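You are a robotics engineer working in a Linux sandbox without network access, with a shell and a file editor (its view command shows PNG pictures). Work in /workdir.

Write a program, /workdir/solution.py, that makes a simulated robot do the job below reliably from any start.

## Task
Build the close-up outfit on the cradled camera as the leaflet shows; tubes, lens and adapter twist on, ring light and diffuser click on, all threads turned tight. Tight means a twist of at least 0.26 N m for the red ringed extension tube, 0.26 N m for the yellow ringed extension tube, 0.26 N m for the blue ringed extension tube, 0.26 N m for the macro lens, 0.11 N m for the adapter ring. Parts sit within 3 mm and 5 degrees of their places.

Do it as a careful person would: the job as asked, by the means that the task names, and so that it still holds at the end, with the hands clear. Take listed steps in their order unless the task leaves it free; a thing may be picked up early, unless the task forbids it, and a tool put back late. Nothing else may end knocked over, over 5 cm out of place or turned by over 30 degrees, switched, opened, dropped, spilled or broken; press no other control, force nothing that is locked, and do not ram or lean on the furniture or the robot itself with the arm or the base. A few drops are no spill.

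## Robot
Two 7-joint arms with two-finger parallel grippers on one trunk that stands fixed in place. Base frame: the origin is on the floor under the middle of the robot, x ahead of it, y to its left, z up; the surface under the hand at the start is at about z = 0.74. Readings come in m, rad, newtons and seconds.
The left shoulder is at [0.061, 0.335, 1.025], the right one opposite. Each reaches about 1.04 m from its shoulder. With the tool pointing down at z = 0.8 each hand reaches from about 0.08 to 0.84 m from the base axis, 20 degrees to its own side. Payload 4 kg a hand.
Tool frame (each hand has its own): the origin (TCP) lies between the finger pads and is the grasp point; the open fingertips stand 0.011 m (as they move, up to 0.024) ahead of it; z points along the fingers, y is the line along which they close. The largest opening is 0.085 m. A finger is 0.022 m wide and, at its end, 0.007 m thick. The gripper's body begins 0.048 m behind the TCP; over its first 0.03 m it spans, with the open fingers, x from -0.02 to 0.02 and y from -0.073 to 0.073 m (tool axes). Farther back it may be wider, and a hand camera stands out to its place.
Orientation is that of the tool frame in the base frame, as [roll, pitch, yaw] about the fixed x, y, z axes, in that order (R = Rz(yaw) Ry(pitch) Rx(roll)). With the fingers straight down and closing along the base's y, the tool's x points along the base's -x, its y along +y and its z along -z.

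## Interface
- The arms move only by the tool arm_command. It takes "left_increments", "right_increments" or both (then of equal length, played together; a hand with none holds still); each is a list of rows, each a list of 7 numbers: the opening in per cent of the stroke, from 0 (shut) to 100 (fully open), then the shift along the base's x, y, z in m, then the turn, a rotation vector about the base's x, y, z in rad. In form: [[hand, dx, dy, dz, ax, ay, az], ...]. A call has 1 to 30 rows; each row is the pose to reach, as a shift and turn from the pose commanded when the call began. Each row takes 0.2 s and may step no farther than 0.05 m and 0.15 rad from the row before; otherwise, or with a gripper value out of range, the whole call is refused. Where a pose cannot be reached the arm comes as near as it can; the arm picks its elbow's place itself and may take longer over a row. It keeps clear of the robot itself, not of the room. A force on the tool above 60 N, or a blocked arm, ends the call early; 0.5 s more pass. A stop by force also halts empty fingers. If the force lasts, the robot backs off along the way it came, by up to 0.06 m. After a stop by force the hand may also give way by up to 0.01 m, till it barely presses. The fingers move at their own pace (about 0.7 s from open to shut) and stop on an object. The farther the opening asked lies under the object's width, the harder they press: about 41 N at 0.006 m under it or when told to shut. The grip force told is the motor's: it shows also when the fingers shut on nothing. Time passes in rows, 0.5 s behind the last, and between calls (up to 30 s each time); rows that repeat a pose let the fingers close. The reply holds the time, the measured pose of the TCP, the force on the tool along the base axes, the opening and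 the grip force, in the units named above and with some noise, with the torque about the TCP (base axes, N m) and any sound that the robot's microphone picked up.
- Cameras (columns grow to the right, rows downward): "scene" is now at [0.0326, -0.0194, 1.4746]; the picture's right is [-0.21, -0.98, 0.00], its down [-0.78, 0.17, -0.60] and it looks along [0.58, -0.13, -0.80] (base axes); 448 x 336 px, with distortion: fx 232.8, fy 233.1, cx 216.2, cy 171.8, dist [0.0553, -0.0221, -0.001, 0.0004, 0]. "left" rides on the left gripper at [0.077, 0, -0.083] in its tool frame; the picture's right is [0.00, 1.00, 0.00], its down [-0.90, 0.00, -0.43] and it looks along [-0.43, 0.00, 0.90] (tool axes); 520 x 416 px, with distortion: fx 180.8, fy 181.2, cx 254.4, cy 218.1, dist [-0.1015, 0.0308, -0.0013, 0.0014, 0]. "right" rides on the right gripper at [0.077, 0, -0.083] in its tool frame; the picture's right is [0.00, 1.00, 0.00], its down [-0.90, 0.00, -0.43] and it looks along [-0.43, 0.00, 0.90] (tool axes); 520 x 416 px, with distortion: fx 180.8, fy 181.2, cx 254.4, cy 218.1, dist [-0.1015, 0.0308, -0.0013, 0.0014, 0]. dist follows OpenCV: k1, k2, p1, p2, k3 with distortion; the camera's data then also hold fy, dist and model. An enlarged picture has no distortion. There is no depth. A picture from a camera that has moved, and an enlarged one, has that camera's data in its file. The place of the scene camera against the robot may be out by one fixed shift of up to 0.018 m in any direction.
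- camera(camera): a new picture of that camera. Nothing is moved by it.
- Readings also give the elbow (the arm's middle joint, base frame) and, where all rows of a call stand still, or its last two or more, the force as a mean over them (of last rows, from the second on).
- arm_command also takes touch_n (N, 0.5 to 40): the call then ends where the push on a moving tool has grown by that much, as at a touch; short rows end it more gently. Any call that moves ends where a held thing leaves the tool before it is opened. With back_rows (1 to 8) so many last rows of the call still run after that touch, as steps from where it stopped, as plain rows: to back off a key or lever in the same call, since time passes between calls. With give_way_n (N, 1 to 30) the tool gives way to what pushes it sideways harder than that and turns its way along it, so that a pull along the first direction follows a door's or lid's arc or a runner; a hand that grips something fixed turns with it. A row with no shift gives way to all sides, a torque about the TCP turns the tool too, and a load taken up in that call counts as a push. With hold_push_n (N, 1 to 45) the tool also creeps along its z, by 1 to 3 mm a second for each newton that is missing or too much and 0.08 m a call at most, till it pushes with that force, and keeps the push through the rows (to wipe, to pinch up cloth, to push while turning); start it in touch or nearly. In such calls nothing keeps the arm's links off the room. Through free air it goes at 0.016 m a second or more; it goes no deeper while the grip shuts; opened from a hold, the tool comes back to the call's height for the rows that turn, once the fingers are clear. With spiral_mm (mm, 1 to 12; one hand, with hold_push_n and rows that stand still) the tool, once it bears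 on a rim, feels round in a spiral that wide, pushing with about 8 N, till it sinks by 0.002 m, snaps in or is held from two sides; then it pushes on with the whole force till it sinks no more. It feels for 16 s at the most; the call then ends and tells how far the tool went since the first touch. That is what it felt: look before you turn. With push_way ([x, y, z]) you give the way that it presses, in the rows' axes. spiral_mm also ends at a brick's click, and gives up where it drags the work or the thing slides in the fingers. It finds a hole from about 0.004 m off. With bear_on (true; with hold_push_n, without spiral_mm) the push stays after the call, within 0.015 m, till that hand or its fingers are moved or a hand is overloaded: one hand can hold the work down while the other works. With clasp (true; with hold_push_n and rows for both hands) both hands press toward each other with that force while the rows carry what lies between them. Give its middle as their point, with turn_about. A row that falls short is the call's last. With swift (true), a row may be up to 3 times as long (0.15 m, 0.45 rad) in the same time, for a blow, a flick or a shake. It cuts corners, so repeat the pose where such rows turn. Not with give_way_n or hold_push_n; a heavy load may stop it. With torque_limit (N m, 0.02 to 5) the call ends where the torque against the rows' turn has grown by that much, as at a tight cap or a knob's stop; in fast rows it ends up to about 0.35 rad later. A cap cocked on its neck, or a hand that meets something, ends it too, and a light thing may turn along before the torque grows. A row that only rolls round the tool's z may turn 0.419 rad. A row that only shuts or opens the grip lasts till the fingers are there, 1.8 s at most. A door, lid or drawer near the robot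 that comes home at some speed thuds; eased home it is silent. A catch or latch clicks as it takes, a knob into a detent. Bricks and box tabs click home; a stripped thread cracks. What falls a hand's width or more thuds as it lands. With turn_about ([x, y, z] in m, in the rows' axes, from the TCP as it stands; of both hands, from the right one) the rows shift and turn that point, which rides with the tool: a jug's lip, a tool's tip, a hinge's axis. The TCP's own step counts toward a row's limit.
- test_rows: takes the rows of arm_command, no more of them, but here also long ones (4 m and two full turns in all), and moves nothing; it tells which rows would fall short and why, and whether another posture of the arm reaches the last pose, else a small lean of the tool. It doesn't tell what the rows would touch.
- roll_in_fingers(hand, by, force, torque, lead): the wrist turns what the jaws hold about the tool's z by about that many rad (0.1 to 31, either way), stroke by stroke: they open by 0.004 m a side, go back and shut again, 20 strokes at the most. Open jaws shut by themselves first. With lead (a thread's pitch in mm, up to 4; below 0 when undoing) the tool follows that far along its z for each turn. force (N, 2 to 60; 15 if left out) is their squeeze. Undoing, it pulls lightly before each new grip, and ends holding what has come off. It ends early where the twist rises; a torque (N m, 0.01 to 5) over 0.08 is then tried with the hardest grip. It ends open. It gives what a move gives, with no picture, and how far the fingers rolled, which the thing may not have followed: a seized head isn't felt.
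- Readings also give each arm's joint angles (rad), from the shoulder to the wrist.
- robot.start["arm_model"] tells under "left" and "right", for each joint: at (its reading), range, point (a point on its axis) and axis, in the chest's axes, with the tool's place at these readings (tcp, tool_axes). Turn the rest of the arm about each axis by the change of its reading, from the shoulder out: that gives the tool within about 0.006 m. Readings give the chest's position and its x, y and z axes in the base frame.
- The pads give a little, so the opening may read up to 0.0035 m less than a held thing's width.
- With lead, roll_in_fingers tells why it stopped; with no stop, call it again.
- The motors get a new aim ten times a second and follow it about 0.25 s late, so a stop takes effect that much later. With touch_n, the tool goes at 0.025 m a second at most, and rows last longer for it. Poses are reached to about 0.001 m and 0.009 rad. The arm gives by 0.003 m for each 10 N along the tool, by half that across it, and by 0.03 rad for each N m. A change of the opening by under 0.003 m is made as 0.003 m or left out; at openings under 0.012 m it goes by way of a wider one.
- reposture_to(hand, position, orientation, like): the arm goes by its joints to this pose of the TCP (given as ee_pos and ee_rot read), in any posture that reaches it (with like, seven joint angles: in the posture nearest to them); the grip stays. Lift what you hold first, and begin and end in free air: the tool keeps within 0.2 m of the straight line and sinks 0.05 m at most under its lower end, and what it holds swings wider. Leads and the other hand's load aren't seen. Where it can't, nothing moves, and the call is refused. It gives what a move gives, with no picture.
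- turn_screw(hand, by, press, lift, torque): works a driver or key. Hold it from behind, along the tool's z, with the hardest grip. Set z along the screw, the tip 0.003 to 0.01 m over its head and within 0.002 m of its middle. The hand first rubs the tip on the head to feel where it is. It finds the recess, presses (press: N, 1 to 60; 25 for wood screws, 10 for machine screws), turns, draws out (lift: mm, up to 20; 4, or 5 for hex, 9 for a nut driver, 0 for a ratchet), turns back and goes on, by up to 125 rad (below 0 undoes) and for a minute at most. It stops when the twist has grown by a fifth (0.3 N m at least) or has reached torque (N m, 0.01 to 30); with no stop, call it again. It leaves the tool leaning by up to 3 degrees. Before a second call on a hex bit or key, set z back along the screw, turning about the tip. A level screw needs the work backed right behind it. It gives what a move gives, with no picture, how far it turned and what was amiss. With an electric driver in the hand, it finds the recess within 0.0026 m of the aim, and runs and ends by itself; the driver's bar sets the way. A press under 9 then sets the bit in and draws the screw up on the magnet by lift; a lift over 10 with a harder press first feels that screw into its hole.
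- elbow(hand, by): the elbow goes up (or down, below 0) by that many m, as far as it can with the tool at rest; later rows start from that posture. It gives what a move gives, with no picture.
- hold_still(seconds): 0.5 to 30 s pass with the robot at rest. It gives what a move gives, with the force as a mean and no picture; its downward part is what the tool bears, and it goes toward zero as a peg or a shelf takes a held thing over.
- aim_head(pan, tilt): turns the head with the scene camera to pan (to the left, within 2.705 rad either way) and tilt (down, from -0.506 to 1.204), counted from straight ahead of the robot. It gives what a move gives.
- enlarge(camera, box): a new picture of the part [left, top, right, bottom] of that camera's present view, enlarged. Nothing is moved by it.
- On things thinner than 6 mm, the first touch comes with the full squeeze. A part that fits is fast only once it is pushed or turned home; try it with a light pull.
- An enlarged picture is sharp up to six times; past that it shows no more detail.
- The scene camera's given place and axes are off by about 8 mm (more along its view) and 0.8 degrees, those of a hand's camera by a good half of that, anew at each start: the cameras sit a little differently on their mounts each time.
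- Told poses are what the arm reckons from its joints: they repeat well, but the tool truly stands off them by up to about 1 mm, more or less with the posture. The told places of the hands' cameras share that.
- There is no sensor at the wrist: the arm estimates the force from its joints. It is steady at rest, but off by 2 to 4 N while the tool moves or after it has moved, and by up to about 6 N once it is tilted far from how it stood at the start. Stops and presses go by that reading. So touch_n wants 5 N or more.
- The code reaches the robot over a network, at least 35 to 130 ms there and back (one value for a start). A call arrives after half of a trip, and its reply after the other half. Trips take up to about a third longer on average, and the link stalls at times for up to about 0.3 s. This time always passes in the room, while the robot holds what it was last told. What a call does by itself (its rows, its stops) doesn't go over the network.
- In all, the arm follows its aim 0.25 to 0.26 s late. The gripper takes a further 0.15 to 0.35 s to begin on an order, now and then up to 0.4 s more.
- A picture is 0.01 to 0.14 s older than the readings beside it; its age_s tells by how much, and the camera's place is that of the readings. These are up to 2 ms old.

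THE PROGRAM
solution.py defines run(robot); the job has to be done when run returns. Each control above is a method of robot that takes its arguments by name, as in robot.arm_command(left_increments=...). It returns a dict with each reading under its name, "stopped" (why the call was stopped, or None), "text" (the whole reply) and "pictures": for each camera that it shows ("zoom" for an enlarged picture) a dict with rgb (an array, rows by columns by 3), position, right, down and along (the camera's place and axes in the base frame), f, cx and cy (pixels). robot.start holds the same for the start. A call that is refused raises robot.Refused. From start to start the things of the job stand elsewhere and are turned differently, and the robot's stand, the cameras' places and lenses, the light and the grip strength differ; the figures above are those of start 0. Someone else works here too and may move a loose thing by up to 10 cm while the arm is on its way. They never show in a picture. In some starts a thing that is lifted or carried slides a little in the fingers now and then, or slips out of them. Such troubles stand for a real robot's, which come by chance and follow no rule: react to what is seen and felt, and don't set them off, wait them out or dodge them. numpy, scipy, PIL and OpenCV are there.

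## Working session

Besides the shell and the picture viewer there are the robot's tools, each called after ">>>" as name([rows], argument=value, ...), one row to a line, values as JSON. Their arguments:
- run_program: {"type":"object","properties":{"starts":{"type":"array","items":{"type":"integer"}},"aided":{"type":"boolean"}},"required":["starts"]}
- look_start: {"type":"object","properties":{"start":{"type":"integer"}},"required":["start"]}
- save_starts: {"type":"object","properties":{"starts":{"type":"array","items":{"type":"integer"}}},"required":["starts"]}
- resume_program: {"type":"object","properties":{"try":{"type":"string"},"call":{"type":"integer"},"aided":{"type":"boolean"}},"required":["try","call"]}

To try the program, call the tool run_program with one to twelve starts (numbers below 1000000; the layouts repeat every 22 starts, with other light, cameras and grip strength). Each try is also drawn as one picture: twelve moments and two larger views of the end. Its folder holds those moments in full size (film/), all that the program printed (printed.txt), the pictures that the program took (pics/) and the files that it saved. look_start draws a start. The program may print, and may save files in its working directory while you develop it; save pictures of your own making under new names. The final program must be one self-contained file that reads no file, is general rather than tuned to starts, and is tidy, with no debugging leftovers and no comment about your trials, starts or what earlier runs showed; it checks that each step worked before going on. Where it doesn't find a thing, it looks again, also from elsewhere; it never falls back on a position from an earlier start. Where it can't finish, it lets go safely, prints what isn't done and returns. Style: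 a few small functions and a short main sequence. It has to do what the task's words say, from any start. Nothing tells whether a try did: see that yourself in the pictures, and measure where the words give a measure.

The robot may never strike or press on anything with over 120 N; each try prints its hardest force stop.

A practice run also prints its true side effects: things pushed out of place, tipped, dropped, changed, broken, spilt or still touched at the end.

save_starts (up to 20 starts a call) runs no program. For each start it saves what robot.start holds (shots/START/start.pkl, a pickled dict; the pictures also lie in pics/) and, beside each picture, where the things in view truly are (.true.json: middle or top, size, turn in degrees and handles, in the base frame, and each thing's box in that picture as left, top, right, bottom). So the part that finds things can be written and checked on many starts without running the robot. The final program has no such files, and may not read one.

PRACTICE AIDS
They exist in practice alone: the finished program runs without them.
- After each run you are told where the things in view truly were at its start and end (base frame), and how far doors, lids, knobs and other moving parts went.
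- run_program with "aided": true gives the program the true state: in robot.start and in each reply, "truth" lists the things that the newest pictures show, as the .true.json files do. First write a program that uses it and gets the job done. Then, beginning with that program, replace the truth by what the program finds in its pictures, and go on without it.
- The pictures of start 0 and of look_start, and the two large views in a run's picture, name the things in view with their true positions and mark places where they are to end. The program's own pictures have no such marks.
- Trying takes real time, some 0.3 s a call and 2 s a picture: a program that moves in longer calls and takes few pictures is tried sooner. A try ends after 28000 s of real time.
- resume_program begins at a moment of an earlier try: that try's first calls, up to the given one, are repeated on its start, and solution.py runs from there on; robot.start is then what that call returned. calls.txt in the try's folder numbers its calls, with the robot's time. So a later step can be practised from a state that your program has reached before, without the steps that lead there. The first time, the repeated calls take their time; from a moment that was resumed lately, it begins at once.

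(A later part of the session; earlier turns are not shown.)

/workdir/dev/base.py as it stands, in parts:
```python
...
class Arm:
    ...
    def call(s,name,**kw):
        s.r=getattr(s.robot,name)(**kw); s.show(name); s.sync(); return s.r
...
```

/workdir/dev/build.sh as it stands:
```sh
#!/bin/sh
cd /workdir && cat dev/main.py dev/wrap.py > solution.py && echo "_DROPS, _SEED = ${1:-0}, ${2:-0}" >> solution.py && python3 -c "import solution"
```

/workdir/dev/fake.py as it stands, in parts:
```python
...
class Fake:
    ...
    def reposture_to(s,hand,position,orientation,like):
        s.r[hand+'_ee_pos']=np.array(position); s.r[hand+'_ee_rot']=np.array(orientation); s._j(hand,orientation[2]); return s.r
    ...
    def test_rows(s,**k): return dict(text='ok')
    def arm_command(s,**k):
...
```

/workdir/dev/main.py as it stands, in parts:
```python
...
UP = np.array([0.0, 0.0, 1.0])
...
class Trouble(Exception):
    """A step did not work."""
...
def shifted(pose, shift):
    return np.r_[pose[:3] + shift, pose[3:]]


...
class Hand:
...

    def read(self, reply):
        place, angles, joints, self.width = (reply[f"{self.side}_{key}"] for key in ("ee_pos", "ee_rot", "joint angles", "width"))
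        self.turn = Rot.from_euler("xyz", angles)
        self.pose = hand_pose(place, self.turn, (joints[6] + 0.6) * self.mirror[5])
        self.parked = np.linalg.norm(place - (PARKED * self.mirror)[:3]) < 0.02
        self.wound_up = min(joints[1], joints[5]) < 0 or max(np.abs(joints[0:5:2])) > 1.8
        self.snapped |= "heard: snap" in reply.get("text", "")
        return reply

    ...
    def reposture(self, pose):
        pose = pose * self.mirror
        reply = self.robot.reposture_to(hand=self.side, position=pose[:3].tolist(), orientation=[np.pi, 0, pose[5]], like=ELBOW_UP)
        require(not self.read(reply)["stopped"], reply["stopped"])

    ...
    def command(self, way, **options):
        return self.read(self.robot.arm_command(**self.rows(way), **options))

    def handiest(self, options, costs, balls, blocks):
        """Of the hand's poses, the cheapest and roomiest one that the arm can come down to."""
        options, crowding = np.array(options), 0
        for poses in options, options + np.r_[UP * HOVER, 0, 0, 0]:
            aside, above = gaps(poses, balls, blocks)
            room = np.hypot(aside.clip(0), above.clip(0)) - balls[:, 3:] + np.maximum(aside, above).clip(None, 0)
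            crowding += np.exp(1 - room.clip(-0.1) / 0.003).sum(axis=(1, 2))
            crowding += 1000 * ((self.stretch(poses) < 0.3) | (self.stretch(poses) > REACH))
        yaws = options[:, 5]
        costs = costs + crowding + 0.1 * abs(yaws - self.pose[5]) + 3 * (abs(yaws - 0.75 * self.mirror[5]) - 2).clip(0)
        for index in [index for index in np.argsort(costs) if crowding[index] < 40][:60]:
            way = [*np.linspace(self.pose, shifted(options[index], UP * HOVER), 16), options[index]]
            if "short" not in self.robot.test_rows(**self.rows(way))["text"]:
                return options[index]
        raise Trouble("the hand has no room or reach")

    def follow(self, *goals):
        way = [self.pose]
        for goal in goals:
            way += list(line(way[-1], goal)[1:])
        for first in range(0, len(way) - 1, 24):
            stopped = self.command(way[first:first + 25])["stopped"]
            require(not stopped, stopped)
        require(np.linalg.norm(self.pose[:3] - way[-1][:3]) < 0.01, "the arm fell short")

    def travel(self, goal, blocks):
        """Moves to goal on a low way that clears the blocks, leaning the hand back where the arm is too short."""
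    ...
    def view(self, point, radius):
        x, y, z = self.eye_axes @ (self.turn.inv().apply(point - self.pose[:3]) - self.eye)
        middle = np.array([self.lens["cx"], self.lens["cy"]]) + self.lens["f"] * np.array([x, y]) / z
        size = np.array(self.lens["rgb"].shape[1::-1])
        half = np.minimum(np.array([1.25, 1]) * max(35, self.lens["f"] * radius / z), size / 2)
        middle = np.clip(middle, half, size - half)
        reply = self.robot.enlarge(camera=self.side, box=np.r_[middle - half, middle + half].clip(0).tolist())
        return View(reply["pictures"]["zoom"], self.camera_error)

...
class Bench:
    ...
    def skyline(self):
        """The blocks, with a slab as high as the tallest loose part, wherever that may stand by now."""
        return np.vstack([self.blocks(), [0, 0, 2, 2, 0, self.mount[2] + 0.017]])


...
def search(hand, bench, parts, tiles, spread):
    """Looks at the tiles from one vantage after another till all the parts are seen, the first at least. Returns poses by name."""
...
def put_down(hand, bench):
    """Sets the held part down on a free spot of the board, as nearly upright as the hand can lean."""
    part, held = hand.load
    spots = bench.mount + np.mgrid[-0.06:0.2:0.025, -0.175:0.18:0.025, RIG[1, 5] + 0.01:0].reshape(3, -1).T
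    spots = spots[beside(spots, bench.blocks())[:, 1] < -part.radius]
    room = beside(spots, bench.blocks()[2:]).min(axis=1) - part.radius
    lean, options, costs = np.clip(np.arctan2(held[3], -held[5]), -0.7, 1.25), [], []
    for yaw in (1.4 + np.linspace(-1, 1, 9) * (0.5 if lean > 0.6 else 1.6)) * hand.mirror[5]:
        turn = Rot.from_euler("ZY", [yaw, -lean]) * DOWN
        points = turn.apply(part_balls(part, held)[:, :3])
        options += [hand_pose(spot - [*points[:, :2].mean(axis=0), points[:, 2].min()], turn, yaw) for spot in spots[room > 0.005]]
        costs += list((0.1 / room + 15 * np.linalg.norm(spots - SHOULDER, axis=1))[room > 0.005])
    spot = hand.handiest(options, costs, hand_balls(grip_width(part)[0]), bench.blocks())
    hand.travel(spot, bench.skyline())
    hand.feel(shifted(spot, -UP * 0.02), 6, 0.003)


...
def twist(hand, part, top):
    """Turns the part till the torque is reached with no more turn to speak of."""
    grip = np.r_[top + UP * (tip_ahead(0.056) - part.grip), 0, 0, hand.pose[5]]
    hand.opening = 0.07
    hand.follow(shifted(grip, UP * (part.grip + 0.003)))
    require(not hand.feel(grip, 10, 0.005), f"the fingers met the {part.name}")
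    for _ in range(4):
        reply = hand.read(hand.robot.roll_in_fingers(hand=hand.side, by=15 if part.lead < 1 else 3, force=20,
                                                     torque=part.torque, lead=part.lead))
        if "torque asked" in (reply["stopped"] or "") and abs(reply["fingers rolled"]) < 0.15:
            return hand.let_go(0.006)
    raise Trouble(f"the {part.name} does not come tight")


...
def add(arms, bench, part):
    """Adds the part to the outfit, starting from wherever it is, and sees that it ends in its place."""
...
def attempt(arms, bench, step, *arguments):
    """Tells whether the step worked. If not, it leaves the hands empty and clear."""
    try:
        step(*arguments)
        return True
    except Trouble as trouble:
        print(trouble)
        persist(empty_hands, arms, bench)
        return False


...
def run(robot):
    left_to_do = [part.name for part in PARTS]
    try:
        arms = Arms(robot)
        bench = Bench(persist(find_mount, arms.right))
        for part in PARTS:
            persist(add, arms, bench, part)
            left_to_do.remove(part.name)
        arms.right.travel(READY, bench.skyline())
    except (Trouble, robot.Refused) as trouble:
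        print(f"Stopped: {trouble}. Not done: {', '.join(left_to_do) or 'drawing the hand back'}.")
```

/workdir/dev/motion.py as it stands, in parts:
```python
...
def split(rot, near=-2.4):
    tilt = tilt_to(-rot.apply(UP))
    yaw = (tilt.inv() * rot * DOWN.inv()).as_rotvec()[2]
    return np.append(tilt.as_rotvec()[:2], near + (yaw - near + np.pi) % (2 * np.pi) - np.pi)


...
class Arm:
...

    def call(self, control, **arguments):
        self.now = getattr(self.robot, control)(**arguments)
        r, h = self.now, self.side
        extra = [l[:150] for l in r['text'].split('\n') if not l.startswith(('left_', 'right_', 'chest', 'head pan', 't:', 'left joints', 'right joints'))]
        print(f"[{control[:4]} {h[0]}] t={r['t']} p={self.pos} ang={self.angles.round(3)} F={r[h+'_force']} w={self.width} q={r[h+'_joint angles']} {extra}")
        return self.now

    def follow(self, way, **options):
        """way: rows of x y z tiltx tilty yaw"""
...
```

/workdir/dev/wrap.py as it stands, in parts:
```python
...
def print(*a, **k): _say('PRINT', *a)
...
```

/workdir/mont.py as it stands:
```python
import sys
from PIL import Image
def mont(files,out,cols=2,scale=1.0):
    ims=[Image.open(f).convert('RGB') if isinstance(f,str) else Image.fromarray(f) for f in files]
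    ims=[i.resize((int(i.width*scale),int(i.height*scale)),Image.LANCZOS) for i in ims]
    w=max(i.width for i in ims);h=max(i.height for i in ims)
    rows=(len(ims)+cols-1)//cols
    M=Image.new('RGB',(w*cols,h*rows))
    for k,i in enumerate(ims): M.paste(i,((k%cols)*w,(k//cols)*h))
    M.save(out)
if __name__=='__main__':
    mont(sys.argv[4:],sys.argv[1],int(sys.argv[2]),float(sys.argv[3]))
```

```bash
cd /workdir; export OMP_NUM_THREADS=1 OPENBLAS_NUM_THREADS=1; python3 dev/show.py 2 1 026_start14:26,27,39,40; cat dev/show.py; cat lg.py; cat dev/wrap.py
```

```text
import sys,pickle,numpy as np,cv2
sys.path.insert(0,'/workdir'); sys.path.insert(0,'/workdir/dev')
from mont import mont
from main import *
np.set_printoptions(precision=2,suppress=True,linewidth=200)
PN={p.name:p for p in PARTS+[MOUNT]}
KEY=dict(zip([p.name for p in PARTS+[MOUNT]],('red ringed extension tube', 'yellow ringed extension tube', 'blue ringed extension tube', 'macro lens', 'adapter ring', 'ring light', 'diffuser ring','cradled camera body')))
def six(p): return p if len(p)==6 else np.r_[p[:3],Rot.from_rotvec([*p[3:],0]).apply(UP)]
def load(run):
    L=pickle.load(open(f'/workdir/runs/{run}/log.pkl','rb'))
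    err=np.zeros(6)
    for l in L:
        if 'error' not in l: l['error']=err
        elif l['error'].any() and not err.any(): err=l['error']
        l['pic']['rgb']=cv2.imdecode(l['pic']['rgb'],1)
        l['fits']=[(n,six(g),s if len(s)==6 else np.r_[s,s[-1]],d,(six(o[0]),*o[1:])) for n,g,s,d,o in l['fits']]
    return L
def draw(l,fits=None,txt=''):
    im=l['pic']['rgb'].copy(); v=View(l['pic'],l.get('error',np.zeros(6))); fits=l['fits'] if fits is None else fits
    for name,guess,spread,draws,out in fits:
        px,_,seen=v.outline(PN[name],showing(PN[name],out[0][3:]).rims,out[0][None],40)
        for p in px[0][seen[0]>0]: cv2.circle(im,(int(round(p.real)),int(round(p.imag))),1 if len(fits)==1 else 0,(255,0,255),-1)
        if len(fits)==1: txt+=f' {name} {out[1]:.2f} {out[2]:.2f}'
    cv2.putText(im,txt,(5,20),0,.6,(255,0,0),2); return im
if __name__=='__main__':
    ims=[]
    for a in sys.argv[3:]:
        run,idx=a.split(':'); L=load(run)
        ims+=[draw(L[int(i)],txt=i) for i in idx.split(',')]
    mont(ims,'/workdir/pics/a.png',int(sys.argv[1]),float(sys.argv[2]))
import sys,re
# usage: lg.py run from_t to_t [fits|all]
f=open(f'runs/{sys.argv[1]}/log.txt').read().split('\n'); a,b=float(sys.argv[2]),float(sys.argv[3]); mode=sys.argv[4] if len(sys.argv)>4 else 'all'
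t=0; sec=''
for l in f:
    m=re.match(r'  #\d+ ([\d.]+)',l)
    if m: t=float(m[1])
    if l.startswith('>'): sec=l.split()[1]
    if not a<=t<=b or 'every row is in reach' in l: continue
    if sec in('survey','find_mount','calibrate') and 'fit[' in l and mode!='survey': continue
    if mode=='fits' and m and not ('[\'' in l or '["' in l): continue
    l=re.sub(r' +',' ',l).replace('[ ','[').replace("the twist at the wrist rose to the torque asked for","TORQUE")
    print(l[:260])


# ---- development logging ----
import pickle, time, traceback
np.set_printoptions(precision=4, suppress=True, linewidth=220)
_LOG, _PICS, _T, _S = [], [], {}, dict(t=0, n=0)
def _say(*a):
    _LOG.append(' '.join(str(x) for x in a))
_DROPS, _SEED = 0, 0
_KEY = dict(zip([p.name for p in PARTS], ('red ringed extension tube', 'yellow ringed extension tube', 'blue ringed extension tube', 'macro lens', 'adapter ring', 'ring light', 'diffuser ring')))
class _Proxy:
    def __init__(s, robot):
        s._r = robot; s.start = robot.start; s.Refused = robot.Refused
    def __getattr__(s, name):
        def f(**kw):
            dropped = False
            if name == 'arm_command' and _S.get('drop') and len(kw) == 1:
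                key, rows = next(iter(kw.items()))
                if len(rows) > 3:
                    rows = [list(r) for r in rows[:_RND.integers(max(3, len(rows) // 2), len(rows) + 1)]]
                    for row in rows[-3:]: row[0] = _S['drop']
                    kw = {key: rows}; dropped = True; _S['drop'] = 0
            try: r = getattr(s._r, name)(**kw)
            except Exception as e:
                _say('REFUSED', name, str(e)[:300]); raise
            if dropped: r = dict(r, stopped='test drop')
            _S['n'] += 1; _S['t'] = r.get('t', _S['t'])
            for t in r.get('truth') or []: _T[t['name']] = t
            if name == 'enlarge':
                _PICS.append(dict(pic=r['pictures']['zoom'], t=_S['t'], truth=dict(_T), fits=[])); return r
            extra = [l[:230] for l in r['text'].split('\n') if not l.startswith(('left_', 'right_', 'chest', 'head pan', 't:', 'left joints', 'right joints'))]
            if name == 'test_rows':
                _say('   test', extra); return r
            o = {k: v for k, v in kw.items() if 'increments' not in k and k not in ('hand', 'push_way')}
            sd = 'left' if kw.get('hand') == 'left' or 'left_increments' in kw else 'right'
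            o = {k: v for k, v in o.items() if k not in ('like', 'position', 'orientation')}
            p = hand_pose(r[sd + '_ee_pos'], Rot.from_euler('xyz', r[sd + '_ee_rot']), (r[sd + '_joint angles'][6] + .6) * (1 if sd == 'right' else -1))
            _say(f"  #{_S['n']} {r['t']} {sd[0].upper()} {name[:4]}{len(kw.get(sd + '_increments', []))} {o or ''} {p} F={r[sd + '_force']} w={r[sd + '_width']} q={np.round(r[sd + '_joint angles'], 1)}", extra or '')
            for l in extra:
                if ('heard' in l and 'snap' not in l) or 'left the tool' in l: _say('EVENT', l)
            return r
        return f
_fit = View.fit
def _logged_fit(s, part, guess, spread, draws=15000):
    t0 = time.time(); out = _fit(s, part, guess, spread, draws)
    key = [k for k in _T if part.name.split()[0] in k and 'lead' not in k and 'plug' not in k and (part.name != 'ring light' or k == 'ring light')]
    note = ''
    if key:
        t = _T[key[0]]; c = out[0][:3] - out[0][3:] * part.height / 2
        if part is MOUNT: c = out[0][:3] + [0.007, 0.004, -0.0175]
        note = f"err={((c - t['centre']) * 1000).round(1)} tilt={t['tilt']}"
    if _PICS: _PICS[-1]['fits'].append((part.name, np.resize(guess, 6), spread, draws, out)); _PICS[-1]['error'] = s.error
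    _say(f"   fit[{len(_PICS) - 1}] {part.name} {out[0][:3]} ax={out[0][3:].round(2)} {np.degrees(np.arccos(out[0][5].clip(-1, 1))):.0f}deg d={((out[0] - np.resize(guess, 6))[:3] * 1000).round(1)} q={out[1]:.2f} m={out[2]:.2f} {note}")
    return out
View.fit = _logged_fit
_init = View.__init__
def _vinit(s, picture, error):
    _init(s, picture, error); s.error = error
    if _PICS: _PICS[-1]['error'] = error
View.__init__ = _vinit
def _traced(name):
    f = globals()[name]
    def g(*a, **k):
        _say(f"> {name} t={_S['t']}", *[x.name for x in a if isinstance(x, Part)])
        if name == 'put_on' and a[2].name not in _S and _RND.random() < _DROPS:
            _S['drop'] = (a[0].width + 0.012) / STROKE * 100
        if name == 'put_on': _S[a[2].name] = 1
        try: out = f(*a, **k)
        except Trouble as e:
            if not hasattr(e, 'said'):
                e.said = 1; _say('TROUBLE', name, e, f"t={_S['t']} #{_S['n']}")
            raise
        if name == 'survey' and len(_PICS) > 20 and _T:
            t = _T.get(_KEY[a[2][0].name]); pose = a[1].loose[a[2][0].name]; c = pose[:3] - pose[3:] * a[2][0].height / 2
            if t: _say('SURVEY', a[2][0].name, 'true', np.array(t['centre']) - a[1].mount, t['tilt'], 'err', ((c - t['centre']) * 1000).round(), round(np.degrees(np.arccos(pose[5]))))
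        if name == 'calibrate': _say('cal', a[0].side, a[0].camera_error * 1000, out)
        return out
    globals()[name] = g
for _n in 'find_mount survey calibrate take put_on inspect twist click put_down hand_over empty_hands'.split():
    if _n in globals(): _traced(_n)
_run = run
_print = print
def print(*a, **k): _say('PRINT', *a)
def run(robot):
    global _RND; _RND = np.random.default_rng(int(robot.start['pictures']['scene']['rgb'].sum()) + _SEED)
    try: _run(_Proxy(robot))
    except Exception: _print(traceback.format_exc()[-600:]); _say(traceback.format_exc())
    finally:
        _print('end t', _S['t'], 'troubles', sum(l.startswith('TROUBLE') for l in _LOG), *[l for l in _LOG if l.startswith('PRINT Stopped')])
        open('log.txt', 'w').write('\n'.join(_LOG) + '\n')
        for p in _PICS: p['pic'] = dict(p['pic'], rgb=cv2.imencode('.png', p['pic']['rgb'])[1])
        pickle.dump(_PICS, open('log.pkl', 'wb'))
```

View /workdir/pics/a.png

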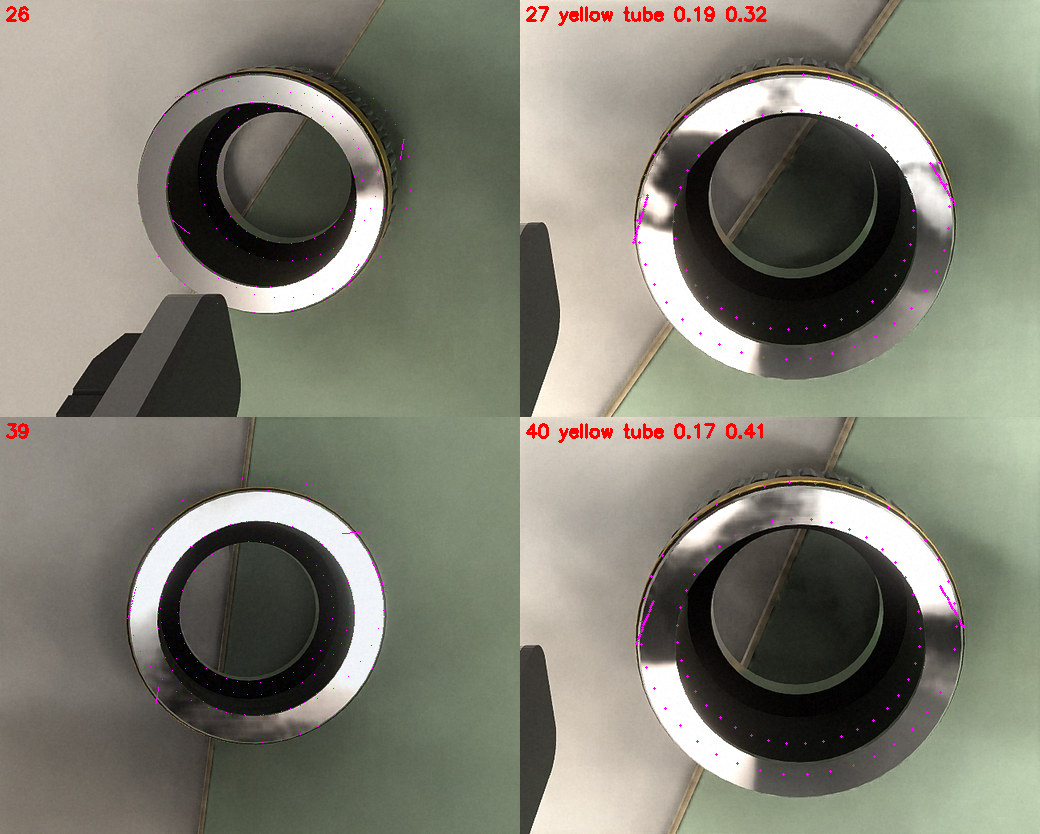

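```bash
cd /workdir; grep -n "fit\[\(26\|27\|39\|40\|52\|53\)\]" runs/026_start14/log.txt | cut -c1-220; grep -n "TROUBLE\|^> " runs/026_start14/log.txt | sed -n 1,40p
```

```text
142:   fit[26] yellow tube [0.6617 0.1896 0.7742] ax=[-0.01 -0.01  1.  ] 1deg d=[4.7 4.7 0.6] q=0.65 m=1.00 err=[ 1.9 -0.4  1.7] tilt=0
143:   fit[26] yellow tube [0.6563 0.1851 0.743 ] ax=[-0.44 -0.12 -0.89] 153deg d=[-1.1  0.3 -5.6] q=0.23 m=0.69 err=[ 1.7 -3.5 -5.8] tilt=0
147:   fit[27] yellow tube [0.6639 0.1928 0.7784] ax=[-0.1  -0.1   0.99] 8deg d=[2.2 3.2 4.2] q=0.19 m=0.32 err=[5.1 4.  6. ] tilt=0
233:   fit[39] yellow tube [0.6691 0.1903 0.7496] ax=[ 0.31 -0.01 -0.95] 162deg d=[11.8  5.3 -3.8] q=0.22 m=0.31 err=[5.3 0.4 1.5] tilt=0
234:   fit[39] yellow tube [0.6603 0.1901 0.7732] ax=[-0.   -0.01  1.  ] 0deg d=[ 4.3  7.3 -5.1] q=0.73 m=0.57 err=[0.3 0.2 0.7] tilt=0
238:   fit[40] yellow tube [0.6638 0.1928 0.7774] ax=[-0.1  -0.03  0.99] 6deg d=[3.5 2.7 4.2] q=0.17 m=0.41 err=[5.  3.2 5. ] tilt=0
321:   fit[52] yellow tube [ 0.7243 -0.2294  0.7628] ax=[-0.   -0.18  0.98] 10deg d=[124.1  29.5  -7.2] q=0.46 m=0.28 err=[  64.3 -417.1   -9.5] tilt=0
322:   fit[52] yellow tube [ 0.484  -0.2132  0.757 ] ax=[ 0.01 -0.01 -1.  ] 179deg d=[-116.2   45.6    8. ] q=0.23 m=0.94 err=[-176.1 -403.1    9.5] tilt=0
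323:   fit[52] yellow tube [ 0.7245 -0.2297  0.7809] ax=[ 0.21 -0.98 -0.02] 91deg d=[124.3  29.1   7.4] q=0.16 m=1.00 err=[  61.8 -407.5   21.1] tilt=0
324:   fit[52] blue tube [ 0.7298 -0.0813  0.755 ] ax=[-0.02  0.02  1.  ] 2deg d=[129.6 177.5  -8. ] q=0.54 m=0.00 err=[  34.  -151.5  -11. ] tilt=0
325:   fit[52] macro lens [ 0.4912 -0.2048  0.7996] ax=[0.16 0.19 0.97] 15deg d=[-109.    54.    -5.4] q=0.43 m=0.81 err=[-5.6 -8.5 -7.4] tilt=0
326:   fit[52] adapter ring [ 0.7231 -0.0804  0.77  ] ax=[-0.33  0.06  0.94] 20deg d=[122.9 178.4   5. ] q=0.40 m=0.99 err=[ 81.4 -41.    2.6] tilt=0
327:   fit[52] ring light [ 0.7227 -0.2259  0.7693] ax=[-0.   -0.18  0.98] 10deg d=[122.5  33.    7.3] q=0.80 m=1.00 err=[-0.2  2.7  5. ] tilt=11
328:   fit[52] diffuser [ 0.7264 -0.0796  0.7685] ax=[-0.    0.01  1.  ] 1deg d=[126.2 179.2   6.5] q=0.80 m=1.00 err=[-0.6  0.3  4. ] tilt=0
329:   fit[53] yellow tube [0.6591 0.1852 0.7767] ax=[-0.01  0.02  1.  ] 1deg d=[58.9 64.   6.7] q=0.60 m=1.00 err=[-0.7 -5.1  4.2] tilt=0
330:   fit[53] yellow tube [0.6594 0.186  0.7548] ax=[ 0.01  0.08 -1.  ] 176deg d=[59.1 64.9  5.8] q=0.49 m=0.81 err=[-0.7 -4.9  7.2] tilt=0
331:   fit[53] yellow tube [0.659  0.1758 0.7655] ax=[-0.04 -1.    0.04] 88deg d=[58.8 54.7 -8. ] q=0.26 m=1.00 err=[-0.5 -1.7  5. ] tilt=0
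332:   fit[53] blue tube [0.6956 0.0689 0.7663] ax=[-0.02 -0.03  1.  ] 2deg d=[ 95.4 -52.2   3.3] q=0.67 m=1.00 err=[-0.2 -0.8  0.3] tilt=0
333:   fit[53] macro lens [ 0.5368 -0.0211  0.8098] ax=[0.05 0.3  0.95] 18deg d=[ -63.4 -142.2    4.8] q=0.40 m=0.62 err=[ 43.3 171.8   3.3] tilt=0
334:   fit[53] adapter ring [ 0.6452 -0.0404  0.7684] ax=[0.09 0.   1.  ] 5deg d=[  45.  -161.6    3.4] q=0.43 m=1.00 err=[-0.6 -0.4  0.4] tilt=0
335:   fit[53] ring light [ 0.5224 -0.0099  0.7623] ax=[-0.27  0.17  0.95] 19deg d=[ -77.8 -131.1    0.3] q=0.37 m=0.69 err=[-198.3  215.6   -1.7] tilt=11
336:   fit[53] diffuser [ 0.725  -0.0787  0.7629] ax=[-0.43  0.24  0.87] 29deg d=[ 124.8 -199.8    0.9] q=0.44 m=0.75 err=[ 1.6 -0.7 -0.5] tilt=0
3:> find_mount t=15.7
10:> calibrate t=21.4
26:> survey t=40.6
106:> take t=67.6 red tube
118:> put_on t=98.6 red tube
126:> inspect t=105.8 red tube
129:> twist t=108.0 red tube
136:> inspect t=139.4 red tube
139:> take t=143.2 yellow tube
148:TROUBLE take the yellow tube is not seen where it should be t=149.0 #68
150:> empty_hands t=149.0
153:> inspect t=151.4 yellow tube
156:TROUBLE inspect the yellow tube is not seen where it should be t=153.7 #72
158:> survey t=153.7
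230:> take t=174.7 yellow tube
239:TROUBLE take the yellow tube is not seen where it should be t=198.0 #91
241:> empty_hands t=198.0
244:> inspect t=200.4 yellow tube
247:TROUBLE inspect the yellow tube is not seen where it should be t=202.7 #95
249:> survey t=202.7
356:> take t=241.9 yellow tube
368:> put_on t=270.0 yellow tube
372:TROUBLE put_on test drop t=272.6 #125
374:> empty_hands t=272.6
378:> inspect t=277.1 yellow tube
381:TROUBLE inspect the yellow tube is not seen where it should be t=279.7 #130
383:> survey t=279.7
595:> take t=376.2 yellow tube
607:> hand_over t=406.1
615:> empty_hands t=420.7
621:> put_down t=433.1
627:> inspect t=440.8 yellow tube
633:TROUBLE inspect the yellow tube is not seen where it should be t=451.3 #197
635:> survey t=451.3
707:> take t=472.9 yellow tube
719:> put_on t=502.1 yellow tube
727:> inspect t=509.3 yellow tube
730:> twist t=511.3 yellow tube
737:> inspect t=543.7 yellow tube
740:> take t=547.7 blue tube
```

```bash
cd /workdir; sed -n '139,149p;230,240p;356,368p' runs/026_start14/log.txt | cut -c1-250; cat runs/026_start14/calls.txt | sed -n 60,70p | cut -c1-200; ls runs/026_start14
```

```text
> take t=143.2 yellow tube
   test ['every row is in reach']
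  #63 145.8 R arm_7  [ 0.6843  0.1378  0.8495  0.1591 -0.2522  0.5974] F=[-1.5, 1.7, 1.5] w=0.0848 q=[ 0.6  1.2 -0.3  0.6  0.4  1.1 -0.2] 
   fit[26] yellow tube [0.6617 0.1896 0.7742] ax=[-0.01 -0.01  1.  ] 1deg d=[4.7 4.7 0.6] q=0.65 m=1.00 err=[ 1.9 -0.4  1.7] tilt=0
   fit[26] yellow tube [0.6563 0.1851 0.743 ] ax=[-0.44 -0.12 -0.89] 153deg d=[-1.1  0.3 -5.6] q=0.23 m=0.69 err=[ 1.7 -3.5 -5.8] tilt=0
   test ['every row is in reach']
  #66 148.2 R arm_4  [ 0.6587  0.1884  0.8506  0.1666 -0.2459  0.5835] F=[0.4, -1.1, 2.3] w=0.076 q=[ 0.7  1.2 -0.3  0.5  0.4  1.2 -0.2] 
  #67 149.0 R arm_1  [ 0.6601  0.1883  0.8115  0.1689 -0.254   0.5918] F=[-1.0, 0.4, 2.2] w=0.076 q=[ 0.7  1.2 -0.3  0.6  0.4  1.1 -0.3] 
   fit[27] yellow tube [0.6639 0.1928 0.7784] ax=[-0.1  -0.1   0.99] 8deg d=[2.2 3.2 4.2] q=0.19 m=0.32 err=[5.1 4.  6. ] tilt=0
TROUBLE take the yellow tube is not seen where it should be t=149.0 #68
PRINT the yellow tube is not seen where it should be
> take t=174.7 yellow tube
   test ['every row is in reach']
  #86 194.6 R arm_12  [ 0.6219  0.2042  0.8527  0.1074 -0.247   0.0862] F=[-2.1, -0.1, 1.8] w=0.0848 q=[ 0.8  1.2 -0.2  0.5  0.3  1.2 -0.8] 
   fit[39] yellow tube [0.6691 0.1903 0.7496] ax=[ 0.31 -0.01 -0.95] 162deg d=[11.8  5.3 -3.8] q=0.22 m=0.31 err=[5.3 0.4 1.5] tilt=0
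   fit[39] yellow tube [0.6603 0.1901 0.7732] ax=[-0.   -0.01  1.  ] 0deg d=[ 4.3  7.3 -5.1] q=0.73 m=0.57 err=[0.3 0.2 0.7] tilt=0
   test ['every row is in reach']
  #89 197.2 R arm_5  [ 0.658   0.1889  0.8491  0.1115 -0.2709  0.3958] F=[-0.1, -1.2, 1.4] w=0.076 q=[ 0.7  1.2 -0.2  0.4  0.3  1.2 -0.4] 
  #90 198.0 R arm_1  [ 0.6576  0.1894  0.811   0.115  -0.2782  0.3939] F=[1.5, 1.2, 2.3] w=0.076 q=[ 0.7  1.2 -0.2  0.5  0.3  1.1 -0.5] 
   fit[40] yellow tube [0.6638 0.1928 0.7774] ax=[-0.1  -0.03  0.99] 6deg d=[3.5 2.7 4.2] q=0.17 m=0.41 err=[5.  3.2 5. ] tilt=0
TROUBLE take the yellow tube is not seen where it should be t=198.0 #91
PRINT the yellow tube is not seen where it should be
> take t=241.9 yellow tube
   test ['every row is in reach']
  #115 260.9 R arm_9  [ 0.676   0.1348  0.8539  0.0929 -0.2809  0.3936] F=[-0.9, -0.5, 0.6] w=0.0848 q=[ 0.6  1.1 -0.2  0.6  0.3  1.1 -0.4] 
   fit[57] yellow tube [0.6616 0.1894 0.7742] ax=[-0.01 -0.    1.  ] 1deg d=[ 2.4  4.3 -2.5] q=0.66 m=0.98 err=[ 1.7 -0.6  1.7] tilt=0
   fit[57] yellow tube [0.6577 0.1903 0.7412] ax=[-0.34  0.13 -0.93] 159deg d=[ -1.7   5.6 -10.5] q=0.20 m=0.75 err=[ 2.  -1.3 -7.2] tilt=0
   test ['every row is in reach']
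  #118 263.5 R arm_4  [ 0.658   0.1875  0.8495  0.1153 -0.2769  0.3998] F=[-0.7, -0.1, 3.3] w=0.076 q=[ 0.7  1.2 -0.2  0.5  0.3  1.2 -0.4] 
  #119 264.3 R arm_1  [ 0.6596  0.1897  0.8125  0.1188 -0.2755  0.3888] F=[-0.8, 0.1, 2.7] w=0.076 q=[ 0.7  1.2 -0.2  0.5  0.3  1.1 -0.4] 
   fit[58] yellow tube [0.6622 0.1914 0.7784] ax=[-0.01 -0.01  1.  ] 1deg d=[0.7 2.  4.2] q=0.61 m=0.92 err=[2.4 1.5 5.9] tilt=0
  #121 266.5 R arm_7 {'touch_n': 10} [ 0.6574  0.187   0.7759  0.1126 -0.2705  0.3892] F=[-0.1, -0.2, 2.1] w=0.076 q=[ 0.7  1.3 -0.1  0.6  0.3  1.1 -0.5] 
  #122 268.2 R arm_1  [ 0.6575  0.1869  0.7758  0.107  -0.2652  0.3888] F=[0.8, 0.7, 3.8] w=0.0544 q=[ 0.7  1.3 -0.1  0.5  0.3  1.1 -0.5] 
  #123 270.0 R arm_6 {'touch_n': 20} [ 0.6573  0.187   0.806   0.1062 -0.2634  0.3888] F=[1.3, -1.4, -1.4] w=0.0544 q=[ 0.7  1.3 -0.2  0.5  0.3  1.1 -0.4] 
> put_on t=270.0 yellow tube
60 143.2 s arm_command
61 143.2 s enlarge
62 143.7 s test_rows
63 145.8 s arm_command
64 145.8 s enlarge
65 146.5 s test_rows
66 148.2 s arm_command
67 149.0 s arm_command
68 149.0 s enlarge
69 150.4 s arm_command
70 151.4 s arm_command
calls.txt
film
film.png
log.pkl
log.txt
pics
printed.txt
solution.py
```

```bash
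cd /workdir; cat > dev/lastlook.py <<'E'
import sys,re,glob,numpy as np
np.set_printoptions(precision=1,suppress=True,linewidth=200)
rows={}
for f in sorted(sum([glob.glob(f'runs/{r}_start*/log.txt') for r in sys.argv[1:]],[])):
    sec='';k=0;last=''
    for l in open(f):
        if l.startswith('>'): sec=l.split()[1];k=0;seen=set()
        if l.startswith('  #'): last=l
        m=re.search(r'fit\[(\d+)\] (.*?) \[.*d=\[(.*?)\] q=([\d.]+) m=([\d.]+) err=\[(.*?)\] tilt=(\d+)',l)
        if m and sec in('take','inspect'):
            seen.add(m[1])
            if sec=='take' and len(seen)!=2: continue
            if float(m[4])<0.35 and sec=='inspect': continue
            n=int(re.search(r'arm_(\d+)',last)[1]) if 'arm_' in last else -1
            rows.setdefault(sec,[]).append((f.split('/')[1],m[1],m[2],n,np.array(m[3].split(),float),float(m[4]),np.array(m[6].split(),float),int(m[7])))
for sec,R in rows.items():
    E=np.array([r[6] for r in R]);print(sec,len(R),'err pct',np.percentile(E,[1,10,50,90,99],axis=0).T)
    for r in R:
        if (abs(r[4]).max()>2.5 if sec=='take' else abs(r[6]).max()>2.2): print('  ',*r)
E
python3 dev/lastlook.py 025 026
```

```text
take 288 err pct [[-1.5 -0.2  0.5  1.5  5. ]
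 [-1.4 -0.5  0.3  1.3  3.3]
 [-2.9 -1.2  0.1  1.2  5. ]]
   026_start10 58 red tube 1 [ 4.3 -0.8 -1.4] 0.54 [-33.6  -5.3   1.4] 0
   026_start13 35 yellow tube 1 [-2.   1.  -3.3] 0.45 [-3.1 -0.9 -5.1] 16
   026_start13 43 yellow tube 1 [-2.3 -0.7 -3.4] 0.51 [-1.4 -0.1 -1.8] 180
   026_start13 57 yellow tube 1 [-1.2 -1.7 -3.9] 0.52 [-1.1 -1.4 -2.2] 0
   026_start13 93 adapter ring 1 [-1.9 -0.3 -3.3] 0.59 [-1.1 -0.5 -2.6] 0
   026_start14 27 yellow tube 1 [2.2 3.2 4.2] 0.19 [5.1 4.  6. ] 0
   026_start14 40 yellow tube 1 [3.5 2.7 4.2] 0.17 [5.  3.2 5. ] 0
   026_start14 58 yellow tube 1 [0.7 2.  4.2] 0.61 [2.4 1.5 5.9] 0
   026_start17 22 red tube 1 [-3.   0.1 -3.8] 0.51 [ 0.   0.5 -1.9] 0
   026_start17 35 yellow tube 1 [0.9 0.1 3.9] 0.6 [1.6 1.2 5. ] 0
   026_start21 50 yellow tube 1 [ 4.5  6.  -4.1] 0.03 [59.1 41.8 -3.8] 0
   026_start8 48 yellow tube 1 [-0.8 -5.6  4.2] 0.03 [50.8 24.8  4.1] 0
inspect 335 err pct [[-0.5  0.1  0.7  1.2  1.7]
 [-0.9 -0.4  0.5  1.1  1.5]
 [-1.7 -0.7  0.2  1.2  2. ]]
   025_start0 26 blue tube 9 [  4.7   0.8 -10.5] 0.36 [-86.5 -63.3  91.4] 0
   026_start19 53 yellow tube 5 [14.4  8.1  7.5] 0.35 [-148.4  -58.4   90.3] 0
```

```bash
cd /workdir; python3 - <<'E'
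s=open('dev/main.py').read()
def rep(a,b):
    global s
    assert s.count(a)==1,(a,s.count(a))
    s=s.replace(a,b)
rep('''    def read(self, reply):
''','''    def call(self, control, **arguments):
        try:
            return getattr(self.robot, control)(**arguments)
        except self.robot.Refused as refusal:
            raise Trouble(refusal) from refusal

    def read(self, reply):
''')
rep('''reply = self.robot.reposture_to(hand=self.side,''','''reply = self.call("reposture_to", hand=self.side,''')
rep('''self.read(self.robot.arm_command(**self.rows(way), **options))''','''self.read(self.call("arm_command", **self.rows(way), **options))''')
rep('''self.robot.test_rows(**self.rows(way))''','''self.call("test_rows", **self.rows(way))''')
rep('''self.robot.enlarge(camera=self.side,''','''self.call("enlarge", camera=self.side,''')
rep('''        reply = hand.read(hand.robot.roll_in_fingers(hand=hand.side, by=15 if part.lead < 1 else 3, force=20,
                                                     torque=part.torque, lead=part.lead))
''','''        reply = hand.read(hand.call("roll_in_fingers", hand=hand.side, by=15 if part.lead < 1 else 3, force=20,
                                    torque=part.torque, lead=part.lead))
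''')
rep('''    def follow(self, *goals):
        way = [self.pose]
        for goal in goals:
''','''    def follow(self, *goals):
        """Moves through the goals, and lets the arm settle at the last one."""
        way = [self.pose]
        for goal in *goals, goals[-1]:
''')
rep('''    hand.travel(spot, bench.skyline())
''','''    hand.travel(shifted(spot, UP * 0.02), bench.skyline())
''')
rep('''    except (Trouble, robot.Refused) as trouble:''','''    except Trouble as trouble:''')
open('dev/main.py','w').write(s)
E
grep -n "robot\." dev/main.py; cp dev/main.py dev/old/main_v4.py; cp dev/main.py solution.py; python3 -c "import solution"; python3 -m pyflakes solution.py 2>&1 | head
```

```text
256:        self.read(robot.start)
257:        self.lens = robot.start["pictures"][side]
264:        except self.robot.Refused as refusal:
python3.13: No module named pyflakes
```

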